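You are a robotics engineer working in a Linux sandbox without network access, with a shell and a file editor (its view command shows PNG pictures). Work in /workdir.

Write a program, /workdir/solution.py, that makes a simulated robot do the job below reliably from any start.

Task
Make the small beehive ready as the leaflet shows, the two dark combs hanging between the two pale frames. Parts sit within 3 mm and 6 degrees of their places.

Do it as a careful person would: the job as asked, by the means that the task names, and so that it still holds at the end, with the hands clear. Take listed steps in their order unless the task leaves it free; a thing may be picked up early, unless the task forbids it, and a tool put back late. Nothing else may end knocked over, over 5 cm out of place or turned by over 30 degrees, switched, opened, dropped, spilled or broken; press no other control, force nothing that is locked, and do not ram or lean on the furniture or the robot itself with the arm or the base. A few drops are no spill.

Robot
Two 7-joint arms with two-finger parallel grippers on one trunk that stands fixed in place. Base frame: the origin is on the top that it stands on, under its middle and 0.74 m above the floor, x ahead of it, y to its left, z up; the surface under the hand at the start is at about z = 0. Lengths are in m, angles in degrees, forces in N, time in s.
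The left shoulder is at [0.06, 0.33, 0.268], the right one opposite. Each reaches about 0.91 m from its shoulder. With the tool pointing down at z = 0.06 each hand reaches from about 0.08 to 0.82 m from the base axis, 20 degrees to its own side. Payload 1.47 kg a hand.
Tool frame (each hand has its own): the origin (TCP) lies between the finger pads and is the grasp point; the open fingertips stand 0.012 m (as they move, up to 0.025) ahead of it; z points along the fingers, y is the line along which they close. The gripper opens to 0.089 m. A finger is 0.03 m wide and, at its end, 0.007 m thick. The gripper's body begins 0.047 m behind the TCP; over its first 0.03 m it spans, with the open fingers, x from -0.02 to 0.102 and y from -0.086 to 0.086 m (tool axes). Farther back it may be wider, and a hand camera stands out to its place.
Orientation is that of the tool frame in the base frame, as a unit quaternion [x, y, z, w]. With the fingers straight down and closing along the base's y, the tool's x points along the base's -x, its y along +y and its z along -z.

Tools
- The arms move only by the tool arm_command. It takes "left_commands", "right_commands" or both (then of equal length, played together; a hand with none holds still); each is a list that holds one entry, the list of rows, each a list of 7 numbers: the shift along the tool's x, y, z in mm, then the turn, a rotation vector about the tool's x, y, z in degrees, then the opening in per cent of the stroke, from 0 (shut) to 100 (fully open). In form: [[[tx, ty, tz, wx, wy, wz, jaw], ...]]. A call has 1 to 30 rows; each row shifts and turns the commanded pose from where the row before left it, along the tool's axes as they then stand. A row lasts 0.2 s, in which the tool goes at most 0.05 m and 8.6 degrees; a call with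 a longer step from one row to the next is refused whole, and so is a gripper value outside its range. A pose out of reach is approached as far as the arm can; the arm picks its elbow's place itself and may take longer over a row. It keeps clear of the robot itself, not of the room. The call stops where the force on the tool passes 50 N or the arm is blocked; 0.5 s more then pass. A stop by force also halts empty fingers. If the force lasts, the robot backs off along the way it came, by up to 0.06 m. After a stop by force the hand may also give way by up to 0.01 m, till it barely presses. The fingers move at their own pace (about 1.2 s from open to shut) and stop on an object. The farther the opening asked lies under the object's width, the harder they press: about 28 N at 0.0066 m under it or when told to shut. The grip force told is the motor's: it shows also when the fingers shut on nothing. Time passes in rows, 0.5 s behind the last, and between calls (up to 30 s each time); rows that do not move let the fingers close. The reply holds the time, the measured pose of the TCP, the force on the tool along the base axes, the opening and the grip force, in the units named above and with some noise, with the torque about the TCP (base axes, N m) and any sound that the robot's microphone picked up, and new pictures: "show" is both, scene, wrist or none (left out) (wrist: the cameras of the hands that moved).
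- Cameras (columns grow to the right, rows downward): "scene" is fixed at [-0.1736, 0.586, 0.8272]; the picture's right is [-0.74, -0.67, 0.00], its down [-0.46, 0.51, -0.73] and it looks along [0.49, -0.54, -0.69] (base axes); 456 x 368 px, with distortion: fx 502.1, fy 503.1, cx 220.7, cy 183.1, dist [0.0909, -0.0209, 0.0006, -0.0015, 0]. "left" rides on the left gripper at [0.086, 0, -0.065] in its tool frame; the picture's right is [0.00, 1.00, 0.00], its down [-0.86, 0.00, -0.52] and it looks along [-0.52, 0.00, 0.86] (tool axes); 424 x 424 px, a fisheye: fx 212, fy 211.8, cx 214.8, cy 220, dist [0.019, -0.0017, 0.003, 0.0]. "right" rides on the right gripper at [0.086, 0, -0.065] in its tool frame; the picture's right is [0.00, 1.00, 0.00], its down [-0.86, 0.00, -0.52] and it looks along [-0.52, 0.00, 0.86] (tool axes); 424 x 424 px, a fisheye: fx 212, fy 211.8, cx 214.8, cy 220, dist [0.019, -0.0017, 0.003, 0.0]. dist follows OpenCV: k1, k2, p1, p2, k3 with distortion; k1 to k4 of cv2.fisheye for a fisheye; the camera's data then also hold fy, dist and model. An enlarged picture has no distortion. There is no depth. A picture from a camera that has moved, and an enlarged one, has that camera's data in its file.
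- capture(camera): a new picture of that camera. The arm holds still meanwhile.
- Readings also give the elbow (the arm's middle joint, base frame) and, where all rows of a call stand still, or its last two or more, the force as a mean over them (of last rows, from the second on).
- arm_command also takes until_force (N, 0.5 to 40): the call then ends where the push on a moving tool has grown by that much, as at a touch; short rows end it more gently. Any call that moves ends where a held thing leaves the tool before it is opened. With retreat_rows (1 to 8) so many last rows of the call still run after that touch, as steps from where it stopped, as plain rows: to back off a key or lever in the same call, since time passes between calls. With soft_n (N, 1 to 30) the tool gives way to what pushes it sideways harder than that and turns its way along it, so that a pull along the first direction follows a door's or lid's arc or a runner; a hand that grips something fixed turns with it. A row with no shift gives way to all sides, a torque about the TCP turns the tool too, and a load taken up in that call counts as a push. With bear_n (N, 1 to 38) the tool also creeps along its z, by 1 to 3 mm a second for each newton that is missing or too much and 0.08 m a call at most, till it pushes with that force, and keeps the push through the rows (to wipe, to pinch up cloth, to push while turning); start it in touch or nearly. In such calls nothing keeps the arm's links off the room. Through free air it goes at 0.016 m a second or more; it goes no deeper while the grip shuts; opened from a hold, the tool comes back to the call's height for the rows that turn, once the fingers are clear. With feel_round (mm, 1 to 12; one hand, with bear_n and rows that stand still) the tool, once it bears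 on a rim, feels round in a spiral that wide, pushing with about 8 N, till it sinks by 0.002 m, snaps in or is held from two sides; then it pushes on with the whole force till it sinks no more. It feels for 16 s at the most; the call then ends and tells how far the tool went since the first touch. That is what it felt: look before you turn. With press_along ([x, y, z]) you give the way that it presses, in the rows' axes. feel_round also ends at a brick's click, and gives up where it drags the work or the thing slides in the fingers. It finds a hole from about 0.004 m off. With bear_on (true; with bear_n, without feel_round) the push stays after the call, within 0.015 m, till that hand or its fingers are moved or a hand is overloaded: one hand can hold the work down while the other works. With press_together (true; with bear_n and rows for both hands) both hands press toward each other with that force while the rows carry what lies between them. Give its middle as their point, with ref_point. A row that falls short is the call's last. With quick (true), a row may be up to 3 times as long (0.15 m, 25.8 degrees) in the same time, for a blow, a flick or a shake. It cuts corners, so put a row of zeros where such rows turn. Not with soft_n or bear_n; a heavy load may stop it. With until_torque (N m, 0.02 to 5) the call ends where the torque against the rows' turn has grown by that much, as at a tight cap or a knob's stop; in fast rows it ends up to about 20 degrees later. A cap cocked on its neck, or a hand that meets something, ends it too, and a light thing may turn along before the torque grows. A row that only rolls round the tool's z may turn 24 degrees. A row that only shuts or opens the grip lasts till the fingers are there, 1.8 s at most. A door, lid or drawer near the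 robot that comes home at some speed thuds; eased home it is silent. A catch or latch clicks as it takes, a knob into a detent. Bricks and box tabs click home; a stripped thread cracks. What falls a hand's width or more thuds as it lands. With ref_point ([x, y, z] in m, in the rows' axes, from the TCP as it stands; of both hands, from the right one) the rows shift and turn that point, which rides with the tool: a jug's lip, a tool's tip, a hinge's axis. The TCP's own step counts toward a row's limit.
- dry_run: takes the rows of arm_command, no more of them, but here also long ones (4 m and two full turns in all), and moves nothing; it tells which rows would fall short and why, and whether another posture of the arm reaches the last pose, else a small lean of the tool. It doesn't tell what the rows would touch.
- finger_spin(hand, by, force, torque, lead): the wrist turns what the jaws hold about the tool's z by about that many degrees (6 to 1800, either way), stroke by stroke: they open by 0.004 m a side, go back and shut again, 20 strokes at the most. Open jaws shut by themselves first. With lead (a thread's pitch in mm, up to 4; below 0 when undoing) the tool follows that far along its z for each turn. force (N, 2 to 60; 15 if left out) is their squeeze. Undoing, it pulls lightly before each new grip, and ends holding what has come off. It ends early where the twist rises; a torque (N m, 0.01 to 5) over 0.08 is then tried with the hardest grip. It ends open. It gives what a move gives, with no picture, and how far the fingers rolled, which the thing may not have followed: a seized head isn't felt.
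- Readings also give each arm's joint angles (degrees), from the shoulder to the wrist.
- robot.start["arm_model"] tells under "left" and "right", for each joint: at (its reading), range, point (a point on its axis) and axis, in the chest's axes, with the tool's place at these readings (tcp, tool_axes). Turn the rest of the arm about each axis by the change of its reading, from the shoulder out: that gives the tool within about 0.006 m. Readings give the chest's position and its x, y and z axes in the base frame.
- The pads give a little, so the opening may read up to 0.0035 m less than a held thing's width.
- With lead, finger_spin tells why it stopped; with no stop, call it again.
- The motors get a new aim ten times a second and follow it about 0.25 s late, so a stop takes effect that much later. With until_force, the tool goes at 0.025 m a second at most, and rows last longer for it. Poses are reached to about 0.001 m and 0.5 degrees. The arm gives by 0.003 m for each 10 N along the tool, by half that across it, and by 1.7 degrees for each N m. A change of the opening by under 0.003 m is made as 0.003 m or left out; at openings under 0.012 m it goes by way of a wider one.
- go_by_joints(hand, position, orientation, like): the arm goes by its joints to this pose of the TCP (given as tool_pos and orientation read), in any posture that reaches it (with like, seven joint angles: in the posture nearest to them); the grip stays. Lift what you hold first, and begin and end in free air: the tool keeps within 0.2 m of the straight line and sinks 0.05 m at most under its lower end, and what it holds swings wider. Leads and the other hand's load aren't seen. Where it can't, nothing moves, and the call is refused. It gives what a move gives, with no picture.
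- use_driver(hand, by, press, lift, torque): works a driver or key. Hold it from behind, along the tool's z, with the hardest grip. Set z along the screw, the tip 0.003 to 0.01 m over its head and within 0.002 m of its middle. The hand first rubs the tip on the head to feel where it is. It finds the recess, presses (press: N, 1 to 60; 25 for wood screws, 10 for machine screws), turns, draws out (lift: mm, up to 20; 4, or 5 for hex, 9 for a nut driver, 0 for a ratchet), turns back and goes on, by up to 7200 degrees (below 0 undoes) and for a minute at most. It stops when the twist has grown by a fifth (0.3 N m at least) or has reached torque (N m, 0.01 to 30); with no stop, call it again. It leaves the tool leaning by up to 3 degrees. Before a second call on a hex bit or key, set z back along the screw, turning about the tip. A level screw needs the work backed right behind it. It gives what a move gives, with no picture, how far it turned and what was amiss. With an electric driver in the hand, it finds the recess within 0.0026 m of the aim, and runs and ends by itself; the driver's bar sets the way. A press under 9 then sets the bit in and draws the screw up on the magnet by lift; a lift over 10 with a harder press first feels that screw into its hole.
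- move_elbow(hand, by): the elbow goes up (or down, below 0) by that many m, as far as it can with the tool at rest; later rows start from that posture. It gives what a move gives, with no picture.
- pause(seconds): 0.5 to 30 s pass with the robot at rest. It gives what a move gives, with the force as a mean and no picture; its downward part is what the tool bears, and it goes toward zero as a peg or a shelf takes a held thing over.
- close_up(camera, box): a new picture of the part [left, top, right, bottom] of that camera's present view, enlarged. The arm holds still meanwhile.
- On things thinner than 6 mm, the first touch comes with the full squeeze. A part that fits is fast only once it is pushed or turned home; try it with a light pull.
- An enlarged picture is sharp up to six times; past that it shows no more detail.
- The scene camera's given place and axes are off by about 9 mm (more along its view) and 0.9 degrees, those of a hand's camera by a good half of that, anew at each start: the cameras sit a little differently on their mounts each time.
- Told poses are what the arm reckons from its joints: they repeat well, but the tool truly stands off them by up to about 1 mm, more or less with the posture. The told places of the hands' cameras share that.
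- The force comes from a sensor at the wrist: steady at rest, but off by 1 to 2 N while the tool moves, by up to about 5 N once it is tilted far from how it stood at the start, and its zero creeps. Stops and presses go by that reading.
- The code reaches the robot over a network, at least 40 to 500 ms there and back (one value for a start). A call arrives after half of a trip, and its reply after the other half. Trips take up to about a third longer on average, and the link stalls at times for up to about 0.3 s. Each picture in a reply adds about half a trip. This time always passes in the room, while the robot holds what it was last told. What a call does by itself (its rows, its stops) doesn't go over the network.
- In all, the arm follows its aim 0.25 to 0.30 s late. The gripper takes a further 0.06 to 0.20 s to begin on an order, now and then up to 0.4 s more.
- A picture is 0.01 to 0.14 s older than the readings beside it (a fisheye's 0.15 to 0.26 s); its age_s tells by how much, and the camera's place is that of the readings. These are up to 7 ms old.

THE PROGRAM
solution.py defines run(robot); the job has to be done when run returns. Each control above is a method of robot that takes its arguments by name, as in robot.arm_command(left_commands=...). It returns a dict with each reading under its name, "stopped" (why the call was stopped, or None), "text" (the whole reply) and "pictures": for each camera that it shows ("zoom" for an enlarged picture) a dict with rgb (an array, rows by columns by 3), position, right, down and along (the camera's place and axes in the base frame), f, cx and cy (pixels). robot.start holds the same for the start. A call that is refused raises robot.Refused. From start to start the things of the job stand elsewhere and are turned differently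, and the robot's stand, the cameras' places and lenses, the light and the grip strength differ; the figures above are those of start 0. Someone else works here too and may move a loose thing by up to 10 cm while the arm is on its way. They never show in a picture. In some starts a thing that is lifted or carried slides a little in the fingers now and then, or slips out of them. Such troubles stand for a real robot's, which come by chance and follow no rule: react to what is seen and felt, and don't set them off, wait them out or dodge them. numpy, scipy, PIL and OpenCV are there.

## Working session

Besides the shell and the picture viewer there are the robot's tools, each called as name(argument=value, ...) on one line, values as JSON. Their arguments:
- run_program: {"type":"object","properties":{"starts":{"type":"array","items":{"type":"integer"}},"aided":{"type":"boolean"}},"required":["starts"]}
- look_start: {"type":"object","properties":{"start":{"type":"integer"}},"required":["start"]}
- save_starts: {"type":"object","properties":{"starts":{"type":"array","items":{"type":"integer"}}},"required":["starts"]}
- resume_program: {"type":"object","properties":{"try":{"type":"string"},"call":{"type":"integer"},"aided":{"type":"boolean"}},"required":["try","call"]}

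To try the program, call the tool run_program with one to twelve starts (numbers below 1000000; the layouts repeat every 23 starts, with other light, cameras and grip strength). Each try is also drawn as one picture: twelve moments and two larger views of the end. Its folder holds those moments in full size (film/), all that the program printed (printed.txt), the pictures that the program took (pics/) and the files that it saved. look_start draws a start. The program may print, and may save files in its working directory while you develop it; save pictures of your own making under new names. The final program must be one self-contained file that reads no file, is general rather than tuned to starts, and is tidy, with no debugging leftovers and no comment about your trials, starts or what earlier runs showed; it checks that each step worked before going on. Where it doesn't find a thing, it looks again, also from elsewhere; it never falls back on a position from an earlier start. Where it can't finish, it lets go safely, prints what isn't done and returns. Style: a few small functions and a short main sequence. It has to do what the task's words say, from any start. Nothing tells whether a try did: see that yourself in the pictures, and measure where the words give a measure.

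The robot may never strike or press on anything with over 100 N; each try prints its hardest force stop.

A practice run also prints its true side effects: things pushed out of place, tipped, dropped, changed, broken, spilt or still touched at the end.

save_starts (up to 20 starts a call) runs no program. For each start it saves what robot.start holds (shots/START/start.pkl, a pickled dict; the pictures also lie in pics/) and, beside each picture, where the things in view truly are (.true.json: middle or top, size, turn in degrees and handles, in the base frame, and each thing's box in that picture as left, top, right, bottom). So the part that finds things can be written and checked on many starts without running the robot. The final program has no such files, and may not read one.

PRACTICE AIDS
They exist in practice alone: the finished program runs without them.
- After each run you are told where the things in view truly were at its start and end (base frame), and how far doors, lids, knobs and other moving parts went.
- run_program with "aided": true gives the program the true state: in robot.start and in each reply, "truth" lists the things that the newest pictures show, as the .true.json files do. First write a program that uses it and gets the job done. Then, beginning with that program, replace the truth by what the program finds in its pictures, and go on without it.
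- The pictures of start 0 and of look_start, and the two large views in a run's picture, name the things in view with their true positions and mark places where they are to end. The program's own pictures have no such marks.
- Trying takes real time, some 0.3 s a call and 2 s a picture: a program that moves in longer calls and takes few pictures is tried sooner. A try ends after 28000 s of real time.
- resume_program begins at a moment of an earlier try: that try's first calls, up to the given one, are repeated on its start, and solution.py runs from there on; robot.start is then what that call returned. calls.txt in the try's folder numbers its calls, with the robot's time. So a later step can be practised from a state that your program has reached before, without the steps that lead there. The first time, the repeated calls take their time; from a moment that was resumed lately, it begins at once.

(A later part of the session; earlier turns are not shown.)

```bash
cd /workdir/dev; ./py ev.py 35 127 128 129 131 132 133 134 | cut -c1-175
```

```text
--- 127 end 1196
  263 float SLIP float by [ -7.9 -40.2 164.8] tilt 0 dyaw 30 z 45
  263 float 5 196. 258.9 -47.1 0.2 -179.8] gap 0.0 F [-0.7 1.3 -0.7] [ 21 -13 -2 126 -1 68 -27] STOP stopped (left hand): the held thing left the tool heard: thud
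  263 float TROUBLE it slipped out of the fingers
  312 float hunt fit#159 float [37, 38, 36, 42, 43] near [443. 196. 63.] score 5.15 (array([468., 228., 44.]), 'tilt 0') true ([0.468, 0.229, 0.045], 0)
  351 float hunt fit#164 float [44, 45, 46] near [468. 228. 44.] score 5.62 (array([468., 228., 45.]), 'tilt 0') true ([0.468, 0.229, 0.045], 0)
  382 float SLIP float by [-11.4 -93.3 192.8] tilt 100 dyaw 7 z 13
  382 float  145.3 254.8 -39.2 -0.1 -179.6] gap 0.0 F [-0.5 -1.1 -0.1] [ 26 -14 2 127 0 67 -12] STOP stopped (left hand): the held thing left the tool heard: thud
  382 float TROUBLE it slipped out of the fingers
  434 float hunt fit#210 float [51, 57, 52, 53, 58] near [420. 145. 62.] score 5.82 (array([470., 226., 12.]), 'tilt 101') true ([0.47, 0.227, 0.013], 100)
  478 float hunt fit#215 float [59, 60, 61] near [470. 226. 12.] score 5.49 (array([470., 226., 13.]), 'tilt 101') true ([0.47, 0.227, 0.013], 100)
  478 float -- hand_over float left pinch(w38 c23) right grasp(w12 c0)
  478 float -- pick left float pinch(w38 c23)
  530 float SLIP float by [-2.9 0.5 2. ] tilt 53 dyaw 0 z 268
  724 comb SLIP comb by [-0.1 -0. 5.3] tilt 0 dyaw -0 z 206
  865 slide -- hand_over entrance slide left side(w50 c0) right grasp(w14 c0)
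  911 slide SLIP entrance slide by [ 1.3 1.6 -0.8] tilt 51 dyaw 0 z 264
 1131 cage  r ar 2 [227.8 123.1 148. 62. 22.9 179.7] gap 23.6 F [-0.6 1.1 1.4] STOP row 2 (right hand): it sank and bears again, or is held from two sides
--- 128 end 1310
  204 trough SLIP feeder trough by [-1. 0.3 5.6] tilt 0 dyaw 0 z 209
  252 float SLIP float by [ -0.1 0.1 114.3] tilt 0 dyaw 6 z 45
  252 float  l ar 11 [436.1 625.2 207.5 38.1 0.4 179.9] gap 0.0 F [ 0.2 -0.6 0.2] STOP row 8 (left hand): the held thing left the tool
  252 float TROUBLE it slipped out of the fingers
  298 float hunt fit#159 float [35, 34, 36, 38, 37] near [436. 625. 48.] score 5.27 (array([437., 625., 46.]), 'tilt 0') true ([0.437, 0.625, 0.045], 0)
  334 float hunt fit#164 float [44, 45, 46] near [436. 625. 45.] score 5.92 (array([437., 625., 46.]), 'tilt 0') true ([0.437, 0.625, 0.045], 0)
  554 comb  l ar 7 [ 289.4 325.1 141.3 17. 10. -179.4] gap 0.0 F [ 0.2 -0.7 0.8] STOP row 7 (left hand): the held thing left the tool
  554 comb TROUBLE it slipped out of the fingers
  600 comb hunt fit#380 comb [80, 78, 79, 82, 87] near [285. 324. 26.] score 4.09 (array([285., 323., 63.]), 'tilt 0') true ([0.286, 0.323, 0.062], 0)
  644 comb hunt fit#385 comb [88, 89, 90] near [285. 323. 63.] score 4.34 (array([285., 323., 63.]), 'tilt 1') true ([0.286, 0.323, 0.062], 0)
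  754 slide -- hand_over entrance slide left side(w50 c0) right grasp(w14 c0)
  798 slide SLIP entrance slide by [ 70.2 114.9 219.4] tilt 79 dyaw -37 z 7
  798 slide 465.6 114.9 258.8 37.6 14.9 179.8] gap 14.1 F [-0.3 -2. 1.5] [ 18 3 4 108 13 77 55] STOP stopped (left hand): the held thing left the tool heard: thud
  798 slide TROUBLE it slipped out of the fingers
  849 slide  fit#507 entrance slide [111, 116, 110, 112, 117] near [468. 116. 71.] score 4.76 (array([546., 33., 5.]), 'tilt 77') true ([0.547, 0.033, 0.007], 79)
  894 slide hunt fit#512 entrance slide [118, 119, 120] near [546. 33. 6.] score 5.75 (array([547., 33., 6.]), 'tilt 78') true ([0.547, 0.033, 0.007], 79)
  894 slide -- hand_over entrance slide right side(w50 c0) left grasp(w14 c10)
 1058 board SLIP crown board by [-0.2 -0.7 6.4] tilt 1 dyaw 0 z 172
 1083 board TROUBLE it slid in the fingers
--- 129 end 1382
  342 float SLIP float by [ 2.2 -0.8 -0.2] tilt 1 dyaw -0 z 211
  583 slide -- hand_over entrance slide left side(w50 c0) right grasp(w14 c0)
  624 slide SLIP entrance slide by [-0.8 0.4 2.7] tilt 53 dyaw 0 z 260
  707 board TROUBLE it is not where it was
  707 MOVED crown board [71. 42.  0.] 0 since 703
  770 board hunt fit#441 crown board [95, 90, 94, 93, 89] near [ 171. -150. 4.] score 5.17 (array([ 240., -108., 10.]), 'tilt 1') true ([0.241, -0.108, 0.012], 0)
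  816 board hunt fit#446 crown board [96, 97, 98] near [ 240. -108. 9.] score 5.76 (array([ 241., -108., 10.]), 'tilt 0') true ([0.241, -0.108, 0.012], 0)
  933 bung TROUBLE the left arm did not reach its place
  944 MOVED feed bung [ 8. 18.  0.] 0 since 926
  977 MOVED cage holder [ 7. 19.  0.] 0 since 926
  992 bung unt fit#513 feed bung [115, 117, 112, 114, 113] near [ 292. -257. 6.] score 4.48 (array([ 301., -238., 17.]), 'tilt 6') true ([0.3, -0.239, 0.018], 0)
 1037 bung hunt fit#518 feed bung [118, 119, 120] near [ 301. -238. 18.] score 4.74 (array([ 300., -239., 18.]), 'tilt 0') true ([0.3, -0.239, 0.018], 0)
 1074 bung TROUBLE the left arm did not reach its place
 1087 MOVED feed bung [17. 15.  0.] 0 since 1069
 1123 MOVED cage holder [18. 14.  0.] 1 since 1069
 1137 bung  fit#544 feed bung [132, 130, 131, 127, 126] near [ 299. -238. 5.] score 3.78 (array([ 320., -223., 21.]), 'tilt 21') true ([0.317, -0.224, 0.018], 0)
 1184 bung hunt fit#549 feed bung [133, 134, 135] near [ 291. -241. 17.] score 4.94 (array([ 318., -224., 18.]), 'tilt 0') true ([0.317, -0.224, 0.018], 0)
--- 131 end 1686
  207 trough SLIP feeder trough by [0.6 0.7 6. ] tilt 1 dyaw -0 z 209
  480 comb SLIP comb by [-2.2 0.1 1.8] tilt 0 dyaw 0 z 87
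  552 slide -- hand_over entrance slide right pinch(w50 c32) left grasp(w14 c0)
  552 slide -- pick right entrance slide pinch(w50 c32)
  644 slide SLIP entrance slide by [ 4.7 -1.3 21.7] tilt 2 dyaw -0 z 42
  644 slide  l ar 4 5 [280.3 -99.5 101.5 -90.3 10.7 180. ] gap 0.0 F [ 0.1 -0.1 0.4] STOP row 1 (left hand): the held thing left the tool
  644 slide TROUBLE it slipped out of the fingers
  692 slide unt fit#432 entrance slide [91, 86, 90, 85, 89] near [280. -80. 19.] score 2.48 (array([289., -94., 44.]), 'tilt 30') true ([0.281, -0.081, 0.042], 2)
  737 slide hunt fit#437 entrance slide [92, 93, 94] near [289. -94. 44.] score 2.76 (array([273., -87., 32.]), 'tilt 88') true ([0.281, -0.081, 0.042], 2)
  773 slide hunt fit#442 entrance slide [95, 96, 97] near [280. -80. 63.] score 2.72 (array([265., -86., 41.]), 'tilt 15') true ([0.281, -0.081, 0.042], 2)
  773 slide TROUBLE it is not to be seen
  845 slide t#467 entrance slide [107, 102, 106, 101, 105] near [280. -80. 19.] score 3.28 (array([295., -89., 30.]), 'tilt 107') true ([0.281, -0.081, 0.042], 2)
  890 slide hunt fit#472 entrance slide [108, 109, 110] near [295. -89. 30.] score 2.65 (array([279., -83., 43.]), 'tilt 7') true ([0.281, -0.081, 0.042], 2)
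  924 slide hunt fit#477 entrance slide [111, 112, 113] near [280. -80. 63.] score 2.67 (array([270., -86., 41.]), 'tilt 17') true ([0.281, -0.081, 0.042], 2)
  924 slide TROUBLE it is not to be seen
  994 slide it#502 entrance slide [123, 118, 122, 117, 121] near [280. -80. 19.] score 3.03 (array([288., -92., 47.]), 'tilt 30') true ([0.281, -0.081, 0.042], 2)
 1038 slide hunt fit#507 entrance slide [124, 125, 126] near [288. -92. 47.] score 2.76 (array([273., -87., 34.]), 'tilt 16') true ([0.281, -0.081, 0.042], 2)
 1070 slide hunt fit#512 entrance slide [127, 128, 129] near [280. -80. 63.] score 2.70 (array([264., -86., 41.]), 'tilt 15') true ([0.281, -0.081, 0.042], 2)
 1070 slide TROUBLE it is not to be seen
 1141 slide fit#537 entrance slide [139, 134, 138, 133, 137] near [280. -80. 19.] score 3.44 (array([282., -82., 44.]), 'tilt 2') true ([0.281, -0.081, 0.042], 2)
 1186 slide hunt fit#542 entrance slide [140, 141, 142] near [282. -82. 44.] score 2.65 (array([268., -87., 33.]), 'tilt 99') true ([0.281, -0.081, 0.042], 2)
 1219 slide hunt fit#547 entrance slide [143, 144, 145] near [280. -80. 63.] score 2.73 (array([270., -86., 41.]), 'tilt 18') true ([0.281, -0.081, 0.042], 2)
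 1219 slide TROUBLE it is not to be seen
 1286 slide t#572 entrance slide [155, 150, 154, 149, 153] near [280. -80. 19.] score 3.12 (array([295., -89., 29.]), 'tilt 104') true ([0.281, -0.081, 0.042], 2)
 1330 slide hunt fit#577 entrance slide [156, 157, 158] near [295. -89. 29.] score 2.41 (array([292., -87., 33.]), 'tilt 95') true ([0.281, -0.081, 0.042], 2)
 1363 slide hunt fit#582 entrance slide [159, 160, 161] near [280. -80. 63.] score 2.68 (array([269., -86., 42.]), 'tilt 20') true ([0.281, -0.081, 0.042], 2)
 1363 slide TROUBLE it is not to be seen
 1434 slide it#607 entrance slide [171, 166, 170, 165, 169] near [280. -80. 19.] score 2.70 (array([288., -92., 48.]), 'tilt 28') true ([0.281, -0.081, 0.042], 2)
 1479 slide hunt fit#612 entrance slide [172, 173, 174] near [288. -92. 48.] score 2.65 (array([268., -85., 33.]), 'tilt 95') true ([0.281, -0.081, 0.042], 2)
 1512 slide hunt fit#617 entrance slide [175, 176, 177] near [280. -80. 63.] score 2.70 (array([270., -85., 42.]), 'tilt 22') true ([0.281, -0.081, 0.042], 2)
 1512 slide TROUBLE it is not to be seen
 1580 slide it#642 entrance slide [187, 182, 186, 181, 185] near [280. -80. 19.] score 2.75 (array([288., -94., 49.]), 'tilt 29') true ([0.281, -0.081, 0.042], 2)
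 1625 slide hunt fit#647 entrance slide [188, 189, 190] near [288. -94. 49.] score 2.61 (array([274., -87., 31.]), 'tilt 89') true ([0.281, -0.081, 0.042], 2)
 1658 slide hunt fit#652 entrance slide [191, 192, 193] near [280. -80. 63.] score 2.70 (array([269., -86., 42.]), 'tilt 21') true ([0.281, -0.081, 0.042], 2)
 1658 slide TROUBLE it is not to be seen
--- 132 end 2682
  576 slide -- hand_over entrance slide left side(w50 c0) right grasp(w14 c10)
  632 slide SLIP entrance slide by [ 2.9 -0.5 4. ] tilt 53 dyaw 0 z 257
  692 slide TROUBLE the right arm did not reach its place
  704 slide SLIP entrance slide by [-0.1 2.3 0.4] tilt 52 dyaw -0 z 475
  741 slide SLIP entrance slide by [ 1.5 -1.1 3.7] tilt 5 dyaw -0 z 356
  792 slide TROUBLE the right arm did not reach its place
  834 slide SLIP entrance slide by [0.6 0.4 2.9] tilt 8 dyaw -0 z 353
  878 slide SLIP entrance slide by [ 2.2 -0.4 0.6] tilt 7 dyaw -0 z 182
  886 slide TROUBLE the right arm did not reach its place
  897 slide SLIP entrance slide by [0.9 0.5 3.9] tilt 51 dyaw -1 z 486
  899 slide SLIP entrance slide by [ 1.3 -0.8 1.8] tilt 18 dyaw -0 z 346
  943 slide SLIP entrance slide by [152.9 -32.6 327.4] tilt 16 dyaw 38 z 32
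  943 slide  343.9 -174.9 414.2 0. 0.6 -179.5] gap 0.0 F [0.4 1.1 1.2] [ 27 -27 1 112 1 96 28] STOP stopped (right hand): the held thing left the tool heard: thud
  943 slide TROUBLE it slipped out of the fingers
  996 slide 8 entrance slide [126, 125, 124, 121, 120] near [ 336. -174. 110.] score 5.85 (array([ 468., -155., 9.]), 'tilt 91') true ([0.468, -0.155, 0.009], 90)
 1043 slide hunt fit#523 entrance slide [127, 128, 129] near [ 467. -155. -1.] score 5.83 (array([ 467., -155., 8.]), 'tilt 91') true ([0.468, -0.155, 0.009], 90)
 1043 slide -- relay entrance slide
 1043 slide -- pick left entrance slide pinch(w14 c28)
 1137 MOVED entrance slide [-98. 155.   0.] 90 since 1092
 1147 slide hunt fit#537 entrance slide [132, 133, 134] near [369. -0. 11.] score 5.99 (array([369., -1., 8.]), 'tilt 92') true ([0.37, 0.0, 0.009], 90)
 1147 slide -- relay entrance slide
 1147 slide -- pick left entrance slide pinch(w14 c29)
 1244 slide hunt fit#551 entrance slide [137, 138, 139] near [370. -1. 10.] score 6.04 (array([370., -2., 8.]), 'tilt 91') true ([0.37, -0.001, 0.009], 90)
 1244 slide -- relay entrance slide
 1244 slide -- pick left entrance slide pinch(w14 c27)
 1293 slide TROUBLE it is not where it was
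 1293 MOVED entrance slide [24. 73.  0.] 0 since 1288
 1348 slide nt fit#585 entrance slide [151, 146, 150, 145, 149] near [370. -1. 2.] score 5.94 (array([394., 72., 9.]), 'tilt 91') true ([0.394, 0.072, 0.009], 90)
 1394 slide hunt fit#590 entrance slide [152, 153, 154] near [395. 71. -2.] score 6.15 (array([394., 72., 9.]), 'tilt 91') true ([0.394, 0.072, 0.009], 90)
 1394 slide -- relay entrance slide
 1394 slide -- pick left entrance slide pinch(w14 c27)
 1476 MOVED entrance slide [-23. -73.   0.] 0 since 1433
 1486 slide hunt fit#604 entrance slide [157, 158, 159] near [371. -0. 10.] score 6.10 (array([371., -2., 8.]), 'tilt 92') true ([0.371, -0.001, 0.009], 90)
 1486 slide -- relay entrance slide
 1486 slide -- pick right entrance slide pinch(w14 c29)
 1564 MOVED entrance slide [0. 3. 0.] 0 since 1524
 1573 slide hunt fit#618 entrance slide [162, 163, 164] near [371. 1. 10.] score 5.95 (array([372., 1., 8.]), 'tilt 92') true ([0.371, 0.002, 0.009], 90)
 1573 slide -- relay entrance slide
 1573 slide -- pick left entrance slide pinch(w14 c28)
 1646 MOVED entrance slide [ 0. -3.  0.] 0 since 1613
 1654 slide hunt fit#632 entrance slide [167, 168, 169] near [371. 0. 10.] score 5.85 (array([371., -1., 9.]), 'tilt 92') true ([0.371, -0.001, 0.009], 90)
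 1654 slide -- relay entrance slide
 1654 slide -- pick left entrance slide pinch(w14 c27)
 1745 slide hunt fit#646 entrance slide [172, 173, 174] near [370. -1. 10.] score 6.00 (array([371., -2., 8.]), 'tilt 92') true ([0.371, -0.002, 0.009], 90)
 1745 slide TROUBLE no arm can take it
 1822 slide t fit#675 entrance slide [183, 178, 184, 179, 182] near [371. -2. 3.] score 5.91 (array([371., -2., 9.]), 'tilt 92') true ([0.371, -0.002, 0.009], 90)
 1869 slide hunt fit#680 entrance slide [185, 186, 187] near [371. -2. 8.] score 5.88 (array([371., -2., 8.]), 'tilt 92') true ([0.371, -0.002, 0.009], 90)
 1869 slide -- relay entrance slide
 1869 slide -- pick right entrance slide pinch(w14 c28)
 1940 MOVED entrance slide [-1.  3.  0.] 0 since 1905
 1949 slide hunt fit#694 entrance slide [190, 191, 192] near [370. 0. 9.] score 6.01 (array([370., 0., 8.]), 'tilt 91') true ([0.37, 0.001, 0.009], 90)
 1949 slide -- relay entrance slide
 1949 slide -- pick left entrance slide pinch(w14 c28)
 2050 slide hunt fit#708 entrance slide [195, 196, 197] near [370. -1. 11.] score 6.01 (array([370., -2., 9.]), 'tilt 92') true ([0.371, -0.001, 0.009], 90)
 2050 slide -- relay entrance slide
 2050 slide -- pick left entrance slide pinch(w14 c27)
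 2141 slide hunt fit#722 entrance slide [200, 201, 202] near [370. 0. 10.] score 5.74 (array([371., -1., 8.]), 'tilt 92') true ([0.371, -0.001, 0.009], 90)
 2141 slide -- relay entrance slide
 2141 slide -- pick right entrance slide pinch(w14 c29)
 2199 slide SLIP entrance slide by [ 0.1 -0.2 3.8] tilt 90 dyaw 0 z 9
 2199 slide  r ar 11 [380.4 -15.8 59.6 126. 1.8 179.8] gap 0.0 F [ 0.2 0.3 -0.6] STOP row 1 (right hand): the held thing left the tool
 2199 slide TROUBLE it slipped out of the fingers
 2210 MOVED entrance slide [-3.  3.  0.] 0 since 2189
 2254 slide nt fit#756 entrance slide [214, 209, 213, 208, 212] near [370. -1. 11.] score 5.85 (array([368., 3., 8.]), 'tilt 92') true ([0.368, 0.002, 0.009], 90)
 2300 slide hunt fit#761 entrance slide [215, 216, 217] near [367. 4. -1.] score 5.91 (array([368., 2., 9.]), 'tilt 92') true ([0.368, 0.002, 0.009], 90)
 2300 slide -- relay entrance slide
 2300 slide -- pick left entrance slide pinch(w14 c29)
 2382 MOVED entrance slide [ 2. -3.  0.] 0 since 2339
 2391 slide hunt fit#775 entrance slide [220, 221, 222] near [370. -1. 10.] score 5.97 (array([370., -1., 9.]), 'tilt 92') true ([0.37, -0.001, 0.009], 90)
 2391 slide -- relay entrance slide
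 2391 slide -- pick right entrance slide pinch(w14 c27)
 2478 slide hunt fit#789 entrance slide [225, 226, 227] near [370. 0. 12.] score 5.98 (array([370., 1., 9.]), 'tilt 91') true ([0.37, 0.001, 0.009], 90)
 2478 slide -- relay entrance slide
 2478 slide -- pick left entrance slide pinch(w14 c29)
 2559 slide hunt fit#803 entrance slide [230, 231, 232] near [370. 0. 10.] score 5.87 (array([370., -1., 9.]), 'tilt 91') true ([0.37, 0.0, 0.009], 90)
 2559 slide -- relay entrance slide
 2559 slide -- pick right entrance slide pinch(w14 c27)
 2652 slide hunt fit#817 entrance slide [235, 236, 237] near [369. -0. 9.] score 5.93 (array([369., -1., 8.]), 'tilt 92') true ([0.369, 0.0, 0.009], 90)
 2652 slide TROUBLE no arm can take it
--- 133 end 1001
  233 float TROUBLE the right arm has no free way
  564 slide -- hand_over entrance slide left side(w50 c0) right grasp(w14 c20)
  670 board TROUBLE it is not where it was
  670 MOVED crown board [-81.  -6.   0.] 1 since 667
  721 board hunt fit#445 crown board [91, 92, 95, 93, 94] near [ 80. -493. 3.] score 4.82 (array([ -1., -499., 12.]), 'tilt 0') true ([-0.002, -0.498, 0.012], 0)
  765 board hunt fit#450 crown board [96, 97, 98] near [ -1. -498. 12.] score 5.72 (array([ -1., -499., 11.]), 'tilt 1') true ([-0.002, -0.498, 0.012], 0)
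  944 cage  r ar 2 [ 306.6 -206.3 148.7 80.1 31.7 179. ] gap 23.2 F [0. 1.7 0.9] STOP row 2 (right hand): it sank and bears again, or is held from two sides
  949 MOVED hive box [-1.  3.  0.] 0 since 928
--- 134 end 1452
  166 excluder SLIP queen excluder by [-0.1 0.6 3.2] tilt 0 dyaw 0 z 212
  639 slide -- hand_over entrance slide left side(w50 c0) right grasp(w14 c10)
  880 board SLIP crown board by [25.2 -0.5 56.9] tilt 0 dyaw -0 z 12
  880 board  r ar 11 [ 228.7 -343.1 101.3 1.2 24. 179.6] gap 0.0 F [-0.2 -0.4 -0.4] STOP row 4 (right hand): the held thing left the tool
  880 board TROUBLE it slipped out of the fingers
  938 board fit#575 crown board [108, 106, 104, 105, 107] near [ 219. -360. 22.] score 5.57 (array([ 218., -362., 13.]), 'tilt 1') true ([0.219, -0.36, 0.012], 0)
  983 board hunt fit#580 crown board [109, 110, 111] near [ 218. -362. 12.] score 5.69 (array([ 218., -362., 11.]), 'tilt 0') true ([0.219, -0.36, 0.012], 0)
 1178 board TROUBLE it would not go in
 1386 cage  r ar 2 [ 353.3 -117.8 144.5 -15.1 -0.7 -179.4] gap 24.1 F [-0.4 -0.4 0.8] STOP row 2 (right hand): it sank and bears again, or is held from two sides
 1419 roof SLIP roof by [ 0.8 -0. 3.9] tilt 0 dyaw 0 z 192
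```

```bash
cd /workdir/dev; W=190 ./lg 35 132 576 945 'fit#.* (hive|roof|crown|feed|float|cage|queen cage|stocked)|fit#[0-9]+ ' | awk '$1<705 || ($1>762 && $1<795) || ($1>860 && $1<890)'
```

```text
 595.8 l ar 1 [241.2 -167.7 213.1 179.8 -0.6 179.8] gap 59.6 F [0.8 -0.5 0.6] 
 597.6 l go 0 [187.4 32.5 445.2 -176.8 -0.1 -179.8] gap 59.6 F [0.9 0. 0.9] [67 -25 0 105 0 100 -110] 
 600.2 l go 0 [162.6 -136.2 553.3 -177.8 -69.1 -105.9] gap 59.6 F [0.7 0.1 1.6] [100 -38 -19 132 75 16 -109] 
 602.8 l go 0 [123.8 197.5 175.8 -48. 0.1 180.] gap 59.6 F [1. -0.5 0.8] [136 -51 -39 158 148 -69 -107] 
 604.0 fit#360* entrance slide [74] share 0.90 d [0.7 -0.6 1.8 -0.2 0.1 0.] at [157.6 159.9 3.9 -138. -0.2 71.1] 
 606.5 l ar 6 [124.4 196.6 65.4 -48. 0.3 -180.] gap 59.6 F [0.9 -0.3 1.] 
 607.7 fit#361* entrance slide [75] share 0.86 d [-0.2 -0.2 -0.4 -0.2 -0.5 0.1] at [157.5 159.7 3.7 -138. -0. 71.5] 
 607.7 fit#363* entrance slide [75] share 0.89 d [-0.2 -0.2 -0.4 -0.2 -0.9 -0.1] at [157.4 159.6 3.8 -138.2 0.3 71.8] 
 607.7 fit#365* entrance slide [74, 75] share 0.80 d [0. 0.1 -0. -0.1 0.1 0.1] at [157.5 159.8 3.7 -138. -0.1 71.7] 
 607.7 fit#367* entrance slide [74, 75] share 0.76 d [-0. 0.1 -0.1 -0.3 0.6 0.2] at [157.5 159.9 3.6 -137.8 -0.5 71.4] 
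 609.6 l ar 1 [124.4 196.3 48.8 -48. -0.9 179.9] gap 59.6 F [0.9 -0.3 0.7] 
 610.5 l ar 1 [123.7 197.6 48.8 -48. -0.9 179.8] gap 59.6 F [0.9 -0.4 0.9] 
 611.5 l ar 1 [124.5 196.5 49. -48. -0.9 179.8] gap 59.6 F [0.8 0. 0.5] 
 613.8 l ar 8 4 [124.5 196.5 24.9 -48. -0.9 179.9] gap 59.6 F [0.8 -0.7 0.7] 
 615.9 l ar 1 [124.4 196.4 25. -48. -0.9 179.8] gap 50.0 F [0.9 -0.3 1.3] 
 617.8 l ar 6 [124.6 196.5 48.7 -48. -0.9 179.8] gap 50.0 F [0.9 -0.4 0.7] 
 620.9 l ar 12 [124.9 196.6 180.9 -48. -0.9 179.8] gap 50.0 F [1.2 -0.2 0.6] 
 622.1 fit#369* entrance slide [76] share 0.63 d [0. -0.6 -0.5 0. -0.4 0.] at [158.4 160.4 158.4 -138. -0.3 71.3] 
 622.1 fit#371* entrance slide [76] share 0.84 d [0.7 0.2 -1. 0. -3.8 0.] at [156.9 160.8 155. -138. -0.3 67.9] 
 622.1 fit#373* entrance slide [76] share 0.85 d [-0.2 0.2 13. 0.1 -3.9 -0.] at [156.9 160.8 155. -138. -0.3 67.8] 
 622.1 TROUBLE the left arm refused to move: it found no way there; nothing moved
 625.3 l go 0 [256.6 11.6 278.4 11.7 -16.1 133.2] gap 50.0 F [1. 0.1 0.6] [111 -43 -27 150 115 -35 -48] 
 625.3 TROUBLE the left arm refused to move: it found no way there; nothing moved
 627.2 l go 0 [290.8 -45.9 357.7 20.8 -3.2 115.5] gap 50.0 F [0.9 -0.1 0.7] [99 -39 -22 147 97 -18 -18] 
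 628.8 l go 0 [293.6 -85.8 415.3 18.5 11.3 109.6] gap 50.0 F [1. -0.2 1.4] [89 -35 -18 144 79 -2 13] 
 632.1 SLIP entrance slide by [2.9 -0.5 4.] tilt 53 dyaw 0 z 257
 632.1 l go 0 [320. 14.5 287.4 89.8 11.4 180.] gap 50.0 F [0.8 -0.1 0.6] [44 -20 3 130 10 63 132] 
 634.4 r ar 1 [149.6 -800.3 399.7 0.1 -0.1 -179.9] gap 18.8 F [0.4 -0.2 0.2] 
 637.1 r go 0 [453.9 -436.6 368.6 -37.8 -0.4 -148.6] gap 18.8 F [-0.2 -1.2 0.2] [-26 -20 -5 120 30 77 1] 
 639.6 r go 0 [319.5 -79.3 318.6 -90.4 55.6 179.8] gap 18.8 F [0.1 -0.3 0.3] [18 -42 -1 153 60 64 81] 
 640.8 fit#375* entrance slide [77] share 0.72 d [-0.2 3.8 -5.9 -3.2 0.5 -0.3] at [320.3 59.3 244.7 -0.5 0.3 52.4] 
 642.8 r ar 3 [319.8 -39.8 293.8 -90.9 52.1 179.5] gap 18.8 F [0.4 -0.9 0.] 
 644.0 fit#376* entrance slide [78] share 0.75 d [0.1 -0.7 0.4 0.1 0.1 -0.1] at [320.5 58.6 245.1 -0.6 0.5 52.4] 
 644.0 fit#378* entrance slide [78] share 0.74 d [0.1 -1.3 0.4 0.3 -0. 0.] at [320.4 58. 245.2 -0.5 0.3 52.7] 
 644.0 fit#380* entrance slide [77, 78] share 0.67 d [-0.1 0. -0.1 0.1 0.2 -0.1] at [320.4 58.1 245.1 -0.6 0.5 52.7] 
 644.0 fit#382* entrance slide [77, 78] share 0.67 d [-0.1 0. -0.1 0.1 0.2 -0.1] at [320.4 58.1 245.1 -0.6 0.5 52.7] 
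 646.4 r ar 1 [319.6 -28.7 283.9 -91.3 52.6 179.] gap 18.8 F [0.2 -0.6 0.4] 
 648.7 r ar 8 4 [319.2 -10.4 270.4 -91.3 52.6 179.] gap 18.8 F [0.5 -0.5 0.] 
 650.0 r ar 1 [319.3 -10.5 270.5 -91.3 52.6 179.] gap 14.0 F [0.3 -0.7 0.1] 
 651.4 l ar 1 [319.8 14.5 287.1 89.9 11.4 -179.9] gap 59.6 F [0.9 -0.1 0.6] 
 653.1 l ar 5 [320.1 18.7 311. 89.9 11.5 180.] gap 59.6 F [0.8 -0.2 0.8] 
 654.6 l ar 4 [319.7 30.8 370.2 89.9 11.5 180.] gap 59.6 F [1. -0.1 0.9] 
 657.7 l go 0 [482.6 445.1 391. 44.4 -1.6 174.2] gap 59.6 F [0.9 0. 0.2] [-18 -10 0 102 5 84 26] 
 660.8 l go 0 [149.4 799.6 399.8 0.1 -0.1 179.8] gap 59.6 F [1. -0.3 0.7] [-62 2 -18 86 1 92 -80] 
 663.1 r go 0 [461.4 -133.8 350.9 -49.8 -20.1 -134.9] gap 14.0 F [0.4 -0.5 0.1] [10 -38 18 151 17 17 56] 
 665.4 r go 0 [437.2 -64.9 481.5 88.2 -69.5 116.7] gap 14.0 F [0.1 -0.5 0.2] [-2 -44 24 150 -41 -16 36] 
 665.4 TROUBLE the right arm refused to move: it found no way there; nothing moved
 667.0 r go 0 [373.9 -12.1 442.8 120.1 -33.9 104.5] gap 14.0 F [0. -0.5 0.5] [-6 -46 26 150 -67 -31 23] 
 668.6 r go 0 [303.5 -13.5 350.5 138.1 -3.6 119.9] gap 14.0 F [0.3 -0.3 0.] [-13 -49 29 150 -96 -47 13] 
 668.6 TROUBLE the right arm refused to move: it found no way there; nothing moved
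 670.2 r go 0 [231.2 -87.4 263.4 161.8 10.2 148.6] gap 14.0 F [0.5 -0.7 0.8] [-18 -52 33 149 -124 -63 3] 
 670.2 TROUBLE the right arm refused to move: it found no way there; nothing moved
 671.6 r go 0 [194.1 -144.3 240. 172.7 8.1 165.1] gap 14.0 F [0.5 -0.3 0.3] [-21 -53 35 149 -137 -72 -1] 
 671.6 TROUBLE the right arm refused to move: it found no way there; nothing moved
 674.2 r ar 4 [154. -202.3 237. -179.5 -0.2 -179.8] gap 14.0 F [0.5 0.3 0.2] 
 677.6 r ar 1 [144.1 -212.8 224.3 -179.7 -0.2 180.] gap 14.0 F [0.1 -0.1 0.7] 
 678.8 fit#392* entrance slide [79, 80] share 0.81 d [-0.2 -0.2 0. 0.2 1.9 0.1] at [163.5 -212.5 153.9 -89.6 0.2 -2.] 
 678.8 fit#394* entrance slide [79, 80] share 0.80 d [0.5 0.2 -0.3 -0.1 2.4 -0.1] at [163.7 -212.6 153.4 -89.8 -0.1 -2.5] 
 678.8 fit#396* entrance slide [79, 80] share 0.77 d [1.4 -0.1 13.4 0.1 2.5 0.] at [163.9 -212.5 153. -89.6 0.1 -2.6] 
 681.4 r ar 1 [143.5 -211.8 224.6 179.8 1.9 180.] gap 14.0 F [0.3 -0.5 1.] 
 682.4 r ar 1 [143.1 -213.3 223.5 179.8 1.9 180.] gap 14.0 F [0.2 -0.6 0.5] 
 684.1 r ar 20 5 [143.3 -213.4 201.3 179.8 1.9 -179.9] gap 14.0 F [0.3 -0.7 0.4] 
 685.3 fit#402* entrance slide [81] share 0.81 d [0.2 -0.1 -0.2 0. 0.1 0.1] at [165.2 -213.4 132.4 -90.1 0.2 -0.] 
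 685.3 fit#404* entrance slide [81] share 0.78 d [0.2 -0.1 -0.2 0. 0.1 -0.] at [165.2 -213.4 132.4 -90.2 0.3 -0.] 
 685.3 fit#406* entrance slide [81] share 0.82 d [0.4 -0.1 13.7 -0.1 0.1 0.1] at [165.3 -213.4 132.3 -90.1 0.2 -0.] 
 687.6 r ar 5 [143.2 -213.3 202.5 179.8 1.9 180.] gap 14.0 F [0.4 -0.3 0.5] 
 688.6 r ar 1 [143.2 -213.3 202.5 179.8 1.9 180.] gap 14.0 F [0.4 -0.4 0.5] 
 689.5 r ar 1 [143.2 -213.3 202.5 179.8 1.9 180.] gap 14.0 F [0.4 -0.5 0.5] 
 690.5 r ar 1 [143.2 -213.3 202.5 179.8 1.9 180.] gap 14.0 F [0.4 -0.3 0.5] 
 691.5 r ar 4 [143.2 -213.3 202.5 179.8 1.9 180.] gap 14.0 F [0.5 -0.4 0.4] 
 692.4 r ar 4 [143.2 -213.3 202.5 179.8 1.9 180.] gap 14.0 F [0.5 -0.4 0.5] 
 692.4 TROUBLE the right arm did not reach its place
 694.4 r ar 6 [142.9 -213.2 226.1 179.8 1.9 180.] gap 14.0 F [0.7 -0.6 0.4] 
 695.3 r ar 1 [142.7 -213.3 227. 179.8 1.9 180.] gap 14.0 F [0.7 0. 0.8] 
 697.2 r go 0 [411.3 -78.7 358.3 140.1 17. 125.4] gap 14.0 F [0.1 -0.4 0.7] [11 -27 7 133 -132 -27 15] 
 697.2 TROUBLE the right arm refused to move: it found no way there; nothing moved
 698.9 r go 0 [567.7 -214.5 464.9 102.9 20.3 106.6] gap 14.0 F [0.3 -0.4 0.3] [-6 -22 7 125 -111 -7 1] 
 701.0 r go 0 [614. -449.4 533.6 65.2 17.8 100.6] gap 14.0 F [0.6 0.1 0.5] [-19 -18 5 118 -88 13 -17] 
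 703.8 SLIP entrance slide by [-0.1 2.3 0.4] tilt 52 dyaw -0 z 475
 703.8 r go 0 [371.1 -809. 495.9 11. 15.2 129.3] gap 14.0 F [0.2 -0.2 0.4] [-49 -8 2 102 -44 53 -48] 
 762.5 r go 0 [522.5 -552.4 634.1 50.2 33.8 91.2] gap 14.0 F [-0.1 0. 0.6] [-46 -28 12 118 -75 5 -43] 
 762.5 TROUBLE the right arm refused to move: it found no way there; nothing moved
 762.5 TROUBLE the right arm refused to move: it found no way there; nothing moved
 764.1 r go 0 [542.8 -443.6 609.4 66.1 40.6 91.] gap 14.0 F [0.3 0.2 1.2] [-42 -32 14 122 -87 -6 -36] 
 765.4 r go 0 [539.1 -342.7 562.8 85.6 46.9 98.] gap 14.0 F [-0.3 -0.3 0.8] [-40 -36 18 125 -97 -16 -31] 
 766.8 r go 0 [457.2 -189.9 430. 136.3 48.4 130.3] gap 14.0 F [-0.2 0.4 0.5] [-36 -43 24 134 -113 -38 -25] 
 766.8 TROUBLE the right arm refused to move: it found no way there; nothing moved
 769.1 r go 0 [310.8 -150.8 300.7 170.6 29.2 159.2] gap 14.0 F [0.2 0. 0.4] [-31 -51 31 142 -130 -60 -17] 
 769.1 TROUBLE the right arm refused to move: it found no way there; nothing moved
 770.5 r go 0 [230.7 -168. 258.2 177.7 15.7 169.6] gap 14.0 F [0.3 -0.3 0.3] [-29 -55 34 146 -140 -71 -12] 
 770.5 TROUBLE the right arm refused to move: it found no way there; nothing moved
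 773.3 r ar 5 [151.9 -202.3 236.6 179.9 2.1 -179.7] gap 14.0 F [0.3 -0.3 0.7] 
 776.8 r ar 1 [142.3 -213. 225.1 179.9 1.9 -179.8] gap 14.0 F [0.1 0.3 0.8] 
 778.0 fit#440* entrance slide [92, 93] share 0.54 d [-0.2 0. -0.4 -0. 0.9 0.2] at [163.3 -213. 154.5 -89.8 -0. -0.9] 
 778.0 fit#442* entrance slide [92, 93] share 0.75 d [1.1 0.2 -3. -0.1 3. -0.1] at [162.5 -213. 151.2 -90.1 -0. -3.1] 
 778.0 fit#444* entrance slide [92, 93] share 0.76 d [1.8 0.2 11. -0.1 3. -0.1] at [162.6 -213. 151.2 -90.1 -0.1 -3.] 
 781.6 r ar 1 [140.5 -211.9 223.5 179.8 4.8 -179.8] gap 14.0 F [0.6 -0.3 0.4] 
 782.6 r ar 1 [142. -212.9 224.8 179.8 4.8 -179.9] gap 14.0 F [0.1 -0.1 0.6] 
 783.5 r ar 19 5 [141.9 -212.7 223.5 179.8 4.8 -179.8] gap 14.0 F [0.3 -0.4 0.4] 
 784.7 fit#450* entrance slide [94] share 0.80 d [-0. -0.1 0. 0.1 0.2 0.2] at [165.6 -212.7 150.5 -90. 0.2 -0.4] 
 784.7 fit#452* entrance slide [94] share 0.79 d [0.1 -0.1 -0.1 0.1 0.2 0.2] at [165.7 -212.8 150.4 -90. 0.2 -0.4] 
 784.7 fit#454* entrance slide [94] share 0.76 d [0.2 -0. 13.9 0. 0.2 0.] at [165.7 -212.8 150.3 -90.2 0.1 -0.5] 
 786.9 r ar 5 [142. -212.7 223.6 179.8 4.8 -179.9] gap 14.0 F [0.3 -0.3 0.4] 
 787.8 r ar 1 [142. -212.7 223.6 179.8 4.8 -179.9] gap 14.0 F [0.2 -0.3 0.4] 
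 788.7 r ar 1 [142. -212.7 223.6 179.8 4.8 -179.9] gap 14.0 F [0.2 -0.3 0.5] 
 789.7 r ar 1 [142. -212.7 223.6 179.8 4.8 -179.9] gap 14.0 F [0.2 -0.4 0.4] 
 790.6 r ar 5 [142. -212.7 223.6 179.8 4.8 -179.9] gap 14.0 F [0.3 -0.3 0.4] 
 791.5 r ar 5 [142. -212.7 223.6 179.8 4.8 -179.9] gap 14.0 F [0.2 -0.3 0.5] 
 791.5 TROUBLE the right arm did not reach its place
 793.6 r ar 7 [141.2 -213. 247.8 179.8 4.8 -179.9] gap 14.0 F [0. 0.3 0.5] 
 794.6 r ar 1 [141.3 -212.7 248.7 179.8 4.8 -179.9] gap 14.0 F [0.1 0. 0.3] 
 861.3 r go 0 [292.6 -829.7 549. 11.3 15.1 127.2] gap 14.0 F [0.1 0.4 0.4] [-56 -14 0 102 -36 48 -62] 
 863.1 r go 0 [517.3 -543.9 642.9 49.9 33. 89.9] gap 14.0 F [0.2 0. 0.4] [-44 -29 11 118 -76 6 -42] 
 863.1 TROUBLE the right arm refused to move: it found no way there; nothing moved
 863.1 TROUBLE the right arm refused to move: it found no way there; nothing moved
 865.4 r go 0 [537.2 -438.1 617.8 65.3 40.1 89.7] gap 14.0 F [0.1 0. 0.8] [-40 -33 13 122 -86 -5 -37] 
 866.6 r go 0 [531.2 -334.1 573. 84.8 46.8 95.8] gap 14.0 F [0. 0.1 -0.1] [-38 -37 16 126 -95 -16 -33] 
 868.7 r go 0 [449.9 -185.8 441. 134.5 49.3 127.9] gap 14.0 F [-0.1 -0.2 0.2] [-33 -45 23 134 -114 -37 -23] 
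 868.7 TROUBLE the right arm refused to move: it found no way there; nothing moved
 870.3 r go 0 [305.5 -147.5 309.1 170.3 31. 158.5] gap 14.0 F [0.2 -0.3 0.3] [-27 -52 29 142 -132 -58 -14] 
 870.3 TROUBLE the right arm refused to move: it found no way there; nothing moved
 871.6 r go 0 [226.6 -167.9 264.1 177.7 18.4 169.5] gap 14.0 F [0.1 -0.6 0.1] [-25 -56 32 146 -141 -70 -10] 
 871.6 TROUBLE the right arm refused to move: it found no way there; nothing moved
 874.4 r ar 5 [150.8 -202.4 240.4 -179.9 5.2 -179.5] gap 14.0 F [0.4 -0.4 0.2] 
 877.8 SLIP entrance slide by [2.2 -0.4 0.6] tilt 7 dyaw -0 z 182
 877.8 r ar 1 [141.4 -211.8 229. -179.9 5.3 -179.6] gap 14.0 F [-0.2 -0.2 0.7] 
 879.0 fit#488* entrance slide [105, 106] share 0.37 d [-0.5 -0.2 1.1 0.1 0.2 0.2] at [165. -212. 157.1 -89.5 0.1 -0.1] 
 879.0 fit#490* entrance slide [105, 106] share 0.76 d [0.9 -0.1 -2.3 -0.1 7.8 -0.1] at [158.6 -212.2 151.3 -89.8 -0.2 -7.7] 
 879.0 fit#492* entrance slide [105, 106] share 0.74 d [2.6 -0.1 11.6 -0.1 7.6 -0.] at [158.7 -212.2 151.4 -89.7 -0.2 -7.5] 
 881.5 r ar 2 [141.5 -211.7 229.1 -179.9 5.3 -179.6] gap 14.0 F [-0.2 -0.2 0.7] 
 882.5 r ar 1 [141.5 -211.7 229.1 -179.9 5.3 -179.6] gap 14.0 F [-0.1 -0.1 0.6] 
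 883.4 r ar 1 [141.4 -211.7 229.1 -179.9 5.3 -179.6] gap 14.0 F [-0.1 -0.2 0.5] 
 884.3 r ar 1 [141.5 -211.7 229.1 -179.9 5.3 -179.6] gap 14.0 F [-0.1 -0.2 0.8] 
 885.2 r ar 1 [148.5 -213.2 228.8 -180. 5.2 -179.7] gap 14.0 F [-0.4 -0.2 0.6] 
 886.2 r ar 1 [147.9 -212.4 228.4 -179.9 5.3 -179.6] gap 14.0 F [-0.1 -0.4 0.3] 
 886.2 TROUBLE the right arm did not reach its place
 888.1 r ar 6 [148.2 -212.1 253.2 -180. 5.3 -179.7] gap 14.0 F [0. -0.4 0.4] 
 889.1 r ar 1 [148.4 -212. 253.8 -180. 5.3 -179.7] gap 14.0 F [-0.1 0. 0.4] 
```

```bash
cd /workdir/dev; W=190 ./lg 35 129 905 946 'fit#[0-9]+ '; W=190 ./lg 35 129 1050 1090 'fit#[0-9]+ ';  W=190 ./lg 35 129 1190 1225 'fit#[0-9]+ '; grep -h "find\|cage stand" ../runs/035_start129/log.txt | head -20 | cut -c1-150
```

```text
 905.7 l ar 5 [282.2 43.2 170.5 93.7 0.1 179.9] gap 24.4 F [-0.1 -0.2 0.4] 
 907.3 l ar 4 [282.1 43.5 231. 93.7 0.2 179.8] gap 24.4 F [0. 0. 0.1] 
 908.6 fit#480* hive [104] share 0.60 d [0.1 0.4 0. 0. 0. 0.1] at [299.2 45.1 -0.5 -176.4 0. 0.] 
 908.6 fit#482* hive [104] share 0.61 d [0.1 0.5 0. 0. 0. 0.] at [299.2 45.2 -0.5 -176.4 0. 0.] 
 910.9 fit#484* crown board [105] share 0.78 d [0. -1.3 0.4 -0. -0. 0.] at [299.2 43.9 112.2 -176.3 0. 0.] 
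 910.9 fit#486* crown board [105] share 0.79 d [-0.1 -1.6 0.2 -0.1 -0.1 -0.] at [299.1 43.6 112. -176.4 0.1 0.1] 
 910.9 done crown board [0.1 1.4 0.4 -0.1 0.1 -0.]
 910.9 ===== feed bung [292.9 -256.7 6.3 -1.2 0. 0.]
 910.9 -- pick left feed bung grasp(w36 c0)
 917.9 l ar 1 [282.4 43.4 230.9 93.6 0.2 -180.] gap 44.4 F [0. 0.1 0.2] 
 921.1 l go 0 [292.6 -257.4 178.1 -31.4 -0.1 179.9] gap 44.4 F [0.1 -0.1 0.4] [68 34 0 78 0 68 37] 
 922.3 fit#488* feed bung [106] share 0.80 d [-1.3 0.3 1.1 0.1 0. 4.1] at [291.6 -256.5 7.4 2.9 0. 0.1] 
 925.0 l ar 5 [291.2 -255.7 80.1 -27.2 0.3 -179.8] gap 44.4 F [0. 0.2 0.3] 
 926.2 fit#489* feed bung [107] share 0.78 d [-0.1 -0.3 0.5 0.1 0.1 -0.] at [291.5 -256.8 7.9 2.9 0.1 0.2] 
 926.2 fit#491* feed bung [107] share 0.79 d [-0.1 -0.3 0.5 0.1 0.1 -1.4] at [291.5 -256.8 7.9 1.6 0.1 0.2] 
 926.2 fit#493* feed bung [106, 107] share 0.61 d [0.2 0. 0.2 -0. -0.1 0.] at [291.7 -256.7 8.1 2.9 0. 0.2] 
 926.2 fit#495* feed bung [106, 107] share 0.60 d [0.2 0. 0.3 -0. -0.1 0.2] at [291.8 -256.8 8.2 3.1 -0. 0.2] 
 928.5 l ar 1 [289.7 -260.4 70.7 -26.9 0.1 179.5] gap 45.6 F [-3. -0.5 8.] 
 929.5 l ar 1 [290. -260.4 70.8 -27.2 -0.2 179.6] gap 45.6 F [-3.2 -0.5 8.4] 
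 930.5 l ar 1 [289.7 -261.1 70.7 -27.1 -0. -179.6] gap 45.6 F [-3.1 -1.1 8.7] 
 931.5 l ar 1 [292.9 -259.3 68.9 -27. -0.2 179.8] gap 46.3 F [-2.4 -3.5 12.7] 
 932.6 l ar 1 [292.8 -252.8 58.9 -26.7 -0. -179.5] gap 47.2 F [-0.5 -1.9 5.4] 
 932.6 TROUBLE the left arm did not reach its place
 934.7 l ar 1 [293.7 -252.4 60.6 -26.6 0.1 -179.6] gap 55.2 F [0.3 0.9 3.1] 
 937.9 l ar 12 [292.6 -251.5 170.8 -26.6 0.5 -179.] gap 53.2 F [0.2 0.1 0.3] 
 940.3 l go 0 [523.9 320. 344.9 -13.3 0.2 179.9] gap 53.2 F [-0.5 0.2 0.7] [9 -3 -7 101 0 82 -12] 
 942.7 l go 0 [169.9 569.7 399.9 0.1 0. 179.8] gap 53.2 F [-0.2 0. 0.5] [-62 -39 -2 122 -1 97 -64] 
1054.0 r go 0 [383.2 -497.4 364.4 60.5 0.1 179.6] gap 30.0 F [0.3 0.3 0.] [-27 -22 -1 116 0 85 -88] 
1056.2 r go 0 [149.4 -800.1 400.1 0. 0. -179.9] gap 30.0 F [0.4 -0.3 -0.2] [-69 2 -11 86 0 92 -80] 
1058.2 l ar 1 [149.6 800.4 399.8 0. 0.1 -179.8] gap 44.4 F [0.1 0.1 0.2] 
1061.3 l go 0 [617. 386.8 299.3 -25.9 1. -178.] gap 44.4 F [-0.1 0.1 0.3] [1 16 -7 85 0 79 -32] 
1064.4 l go 0 [300.4 -237.7 178.6 -51.4 -0.1 179.7] gap 44.4 F [-0.1 0.2 0.4] [66 31 2 83 -1 66 16] 
1065.7 fit#519* feed bung [121] share 0.82 d [-1. 0.7 -0.4 0.6 0. -3.7] at [299.3 -237.8 7.2 124.7 -0.3 -0.3] 
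1068.1 l ar 5 [299.5 -237.8 79.5 -55.3 0.3 -179.7] gap 44.4 F [-0.2 0.2 0.4] 
1069.4 fit#520* feed bung [122] share 0.80 d [0. -0.3 0.8 -0. 0. 0.] at [299.3 -238.1 7.9 124.7 -0.3 -0.2] 
1069.4 fit#522* feed bung [122] share 0.80 d [0.1 -0.4 0.9 -0.1 -0. 0.4] at [299.4 -238.2 8. 125.1 -0.2 -0.2] 
1069.4 fit#524* feed bung [121, 122] share 0.74 d [0. 0.1 -0.1 -0. -0. 0.] at [299.4 -238.1 7.9 124.8 -0.2 -0.3] 
1069.4 fit#526* feed bung [121, 122] share 0.74 d [0. 0.1 -0.1 -0. -0. 0.9] at [299.4 -238.1 7.9 125.7 -0.2 -0.2] 
1071.4 l ar 1 [298.3 -241.8 71.5 -55.5 -0.1 179.8] gap 45.2 F [-2.1 -0.2 8.8] 
1072.4 l ar 1 [298.2 -241.9 71.6 -55.2 0.2 -179.7] gap 45.6 F [-2.4 -0.2 9.7] 
1073.5 l ar 1 [295.8 -243.5 69.8 -55.4 -0.2 179.9] gap 46.8 F [-5.5 -2.3 14.7] 
1074.5 l ar 1 [303.7 -233.1 56.4 -55.2 0.1 -179.5] gap 47.2 F [-1.5 -1.1 5.] 
1074.5 TROUBLE the left arm did not reach its place
1076.7 l ar 1 [304.6 -233.2 59. -55.1 0. -179.5] gap 55.2 F [0.7 1. 3.1] 
1079.9 l ar 12 [304. -231.7 170.9 -55.2 0.5 -179.3] gap 53.2 F [0. 0.1 0.5] 
1083.1 l go 0 [536.7 355.7 328.8 -27.5 1.1 -179.1] gap 53.2 F [-0.1 0.2 0.3] [0 0 -2 100 -1 80 -30] 
1085.4 l go 0 [150.2 618.5 399.3 -0.1 -0. 179.9] gap 53.2 F [0. 0.2 0.3] [-69 -32 -2 118 -1 94 -71] 
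1089.5 l go 0 [328.7 580.4 400.6 -0.1 0. 180.] gap 53.2 F [0.2 -0.2 0.1] [-41 -20 -1 108 0 91 -43] 
1198.5 r go 0 [377. -495.3 366.8 60.5 0.2 180.] gap 30.0 F [0.4 -0.1 0.1] [-27 -23 0 117 0 86 -88] 
1201.3 r go 0 [150.2 -799.7 399.9 0.1 0. 179.8] gap 30.0 F [0.5 0.3 0.1] [-69 2 -10 87 0 92 -79] 
1203.6 l ar 1 [150.3 799.6 399.6 -0.2 0.1 -179.9] gap 44.4 F [-0.2 0.1 0.5] 
1206.5 l go 0 [613.3 394.6 298.1 14.2 -0.3 -177.8] gap 44.4 F [-0.2 0.1 0.3] [-1 16 -6 86 -1 79 8] 
1209.2 l go 0 [315.9 -224.2 178.3 30. -0.3 179.7] gap 44.4 F [0. 0.2 0.5] [64 29 1 85 -1 65 96] 
1210.5 fit#550* feed bung [136] share 0.80 d [-0.9 0.5 -0.7 0.2 0.4 0.6] at [316.7 -223.6 7.1 120.4 -0.1 -0.1] 
1212.9 l ar 5 [317.4 -222.9 79.5 30.4 -0.4 -179.8] gap 44.4 F [0. 0.1 0.4] 
1214.2 fit#551* feed bung [137] share 0.69 d [0.1 -0.6 0.6 0. 0.2 0.1] at [316.7 -224.3 7.7 120.4 -0.3 0.] 
1214.2 fit#553* feed bung [137] share 0.72 d [0.1 -0.6 0.6 0. 0.2 1.2] at [316.8 -224.2 7.8 121.6 -0.3 0.] 
1214.2 fit#555* feed bung [136, 137] share 0.46 d [0.1 0. 0.1 -0. -0.1 0.1] at [316.8 -224.2 7.8 120.6 -0.2 -0.] 
1214.2 fit#557* feed bung [136, 137] share 0.47 d [0.1 0.1 0.1 0. -0.1 0.7] at [316.9 -224.2 7.8 121.2 -0.2 -0.1] 
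1216.2 l ar 1 [316.6 -225.5 65.3 30.4 -0.3 -179.7] gap 44.4 F [-0.1 0. 0.6] 
1217.3 l ar 1 [316. -224. 63.9 30.4 -0.3 -179.7] gap 44.4 F [-0.1 0. 0.6] 
1218.3 l ar 1 [317.3 -223.8 64.9 30.4 -0.3 -179.7] gap 44.4 F [0. 0.3 0.1] 
1221.0 l ar 9 4 [316.8 -224.9 41.2 30.4 -0.3 -179.7] gap 44.4 F [-0.1 0.2 0.5] 
1222.6 l ar 1 [316.8 -224.9 41.1 30.4 -0.3 -179.7] gap 34.9 F [-0.1 0.3 0.6] 
1224.8 l ar 7 [317.3 -225.5 64.8 30.4 -0.3 -179.7] gap 34.9 F [-0.1 0.1 0.1] 
  59.1 find hive share 0.50 [ 293.6   43.3    2.  -176.6    0.     0. ] 3.2s
  59.1 find leaflet share 0.66 [653.3 190.1  -2.  -92.8   0.    0. ] 3.1s
 110.3 find stocked holder share 0.66 [ 287.6  391.1    1.4 -114.5    0.     0. ] 2.9s
 110.3 find roof share 0.73 [ 498.8 -193.5   -1.2   91.7    0.     0. ] 1.5s
 110.3 find crown board share 0.76 [ 170.7 -150.1   -1.1   -3.4    0.     0. ] 2.4s
 110.3 find feeder trough share 0.66 [468.9 314.3   3.9 129.4   0.    0. ] 1.7s
 110.3 find entrance slide share 0.65 [497.6 489.9   4.4 -53.7   0.   71. ] 2.0s
 110.3 find queen cage share 0.64 [ 480.8 -397.8    0.2    3.3    0.     0. ] 0.7s
 110.3 find float share 0.73 [490.8 412.3   0.5   6.2   0.    0. ] 2.0s
 110.3 find float share 0.71 [327.7 617.6   1.7   6.4   0.    0. ] 1.9s
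 110.3 find feed bung share 0.68 [ 293.3 -256.8    6.1   -1.2    0.     0. ] 0.9s
 110.3 find cage stand share 0.27 [ 421.  -757.4    4.2  -90.     0.     0. ] 1.7s
 769.6 find crown board share 0.80 [ 240.  -107.7   -1.7   -4.4    0.     0. ] 2.9s
 769.6 find cage stand share 0.24 [ 423.1 -764.5   -2.6  -89.6    0.     0. ] 2.6s
 991.8 find cage stand share 0.31 [278.6 465.2  -3.2 142.2   0.    0. ] 1.8s
1137.2 find cage stand share 0.65 [ 325.2 -230.5   -0.8  -80.     0.     0. ] 1.8s
```

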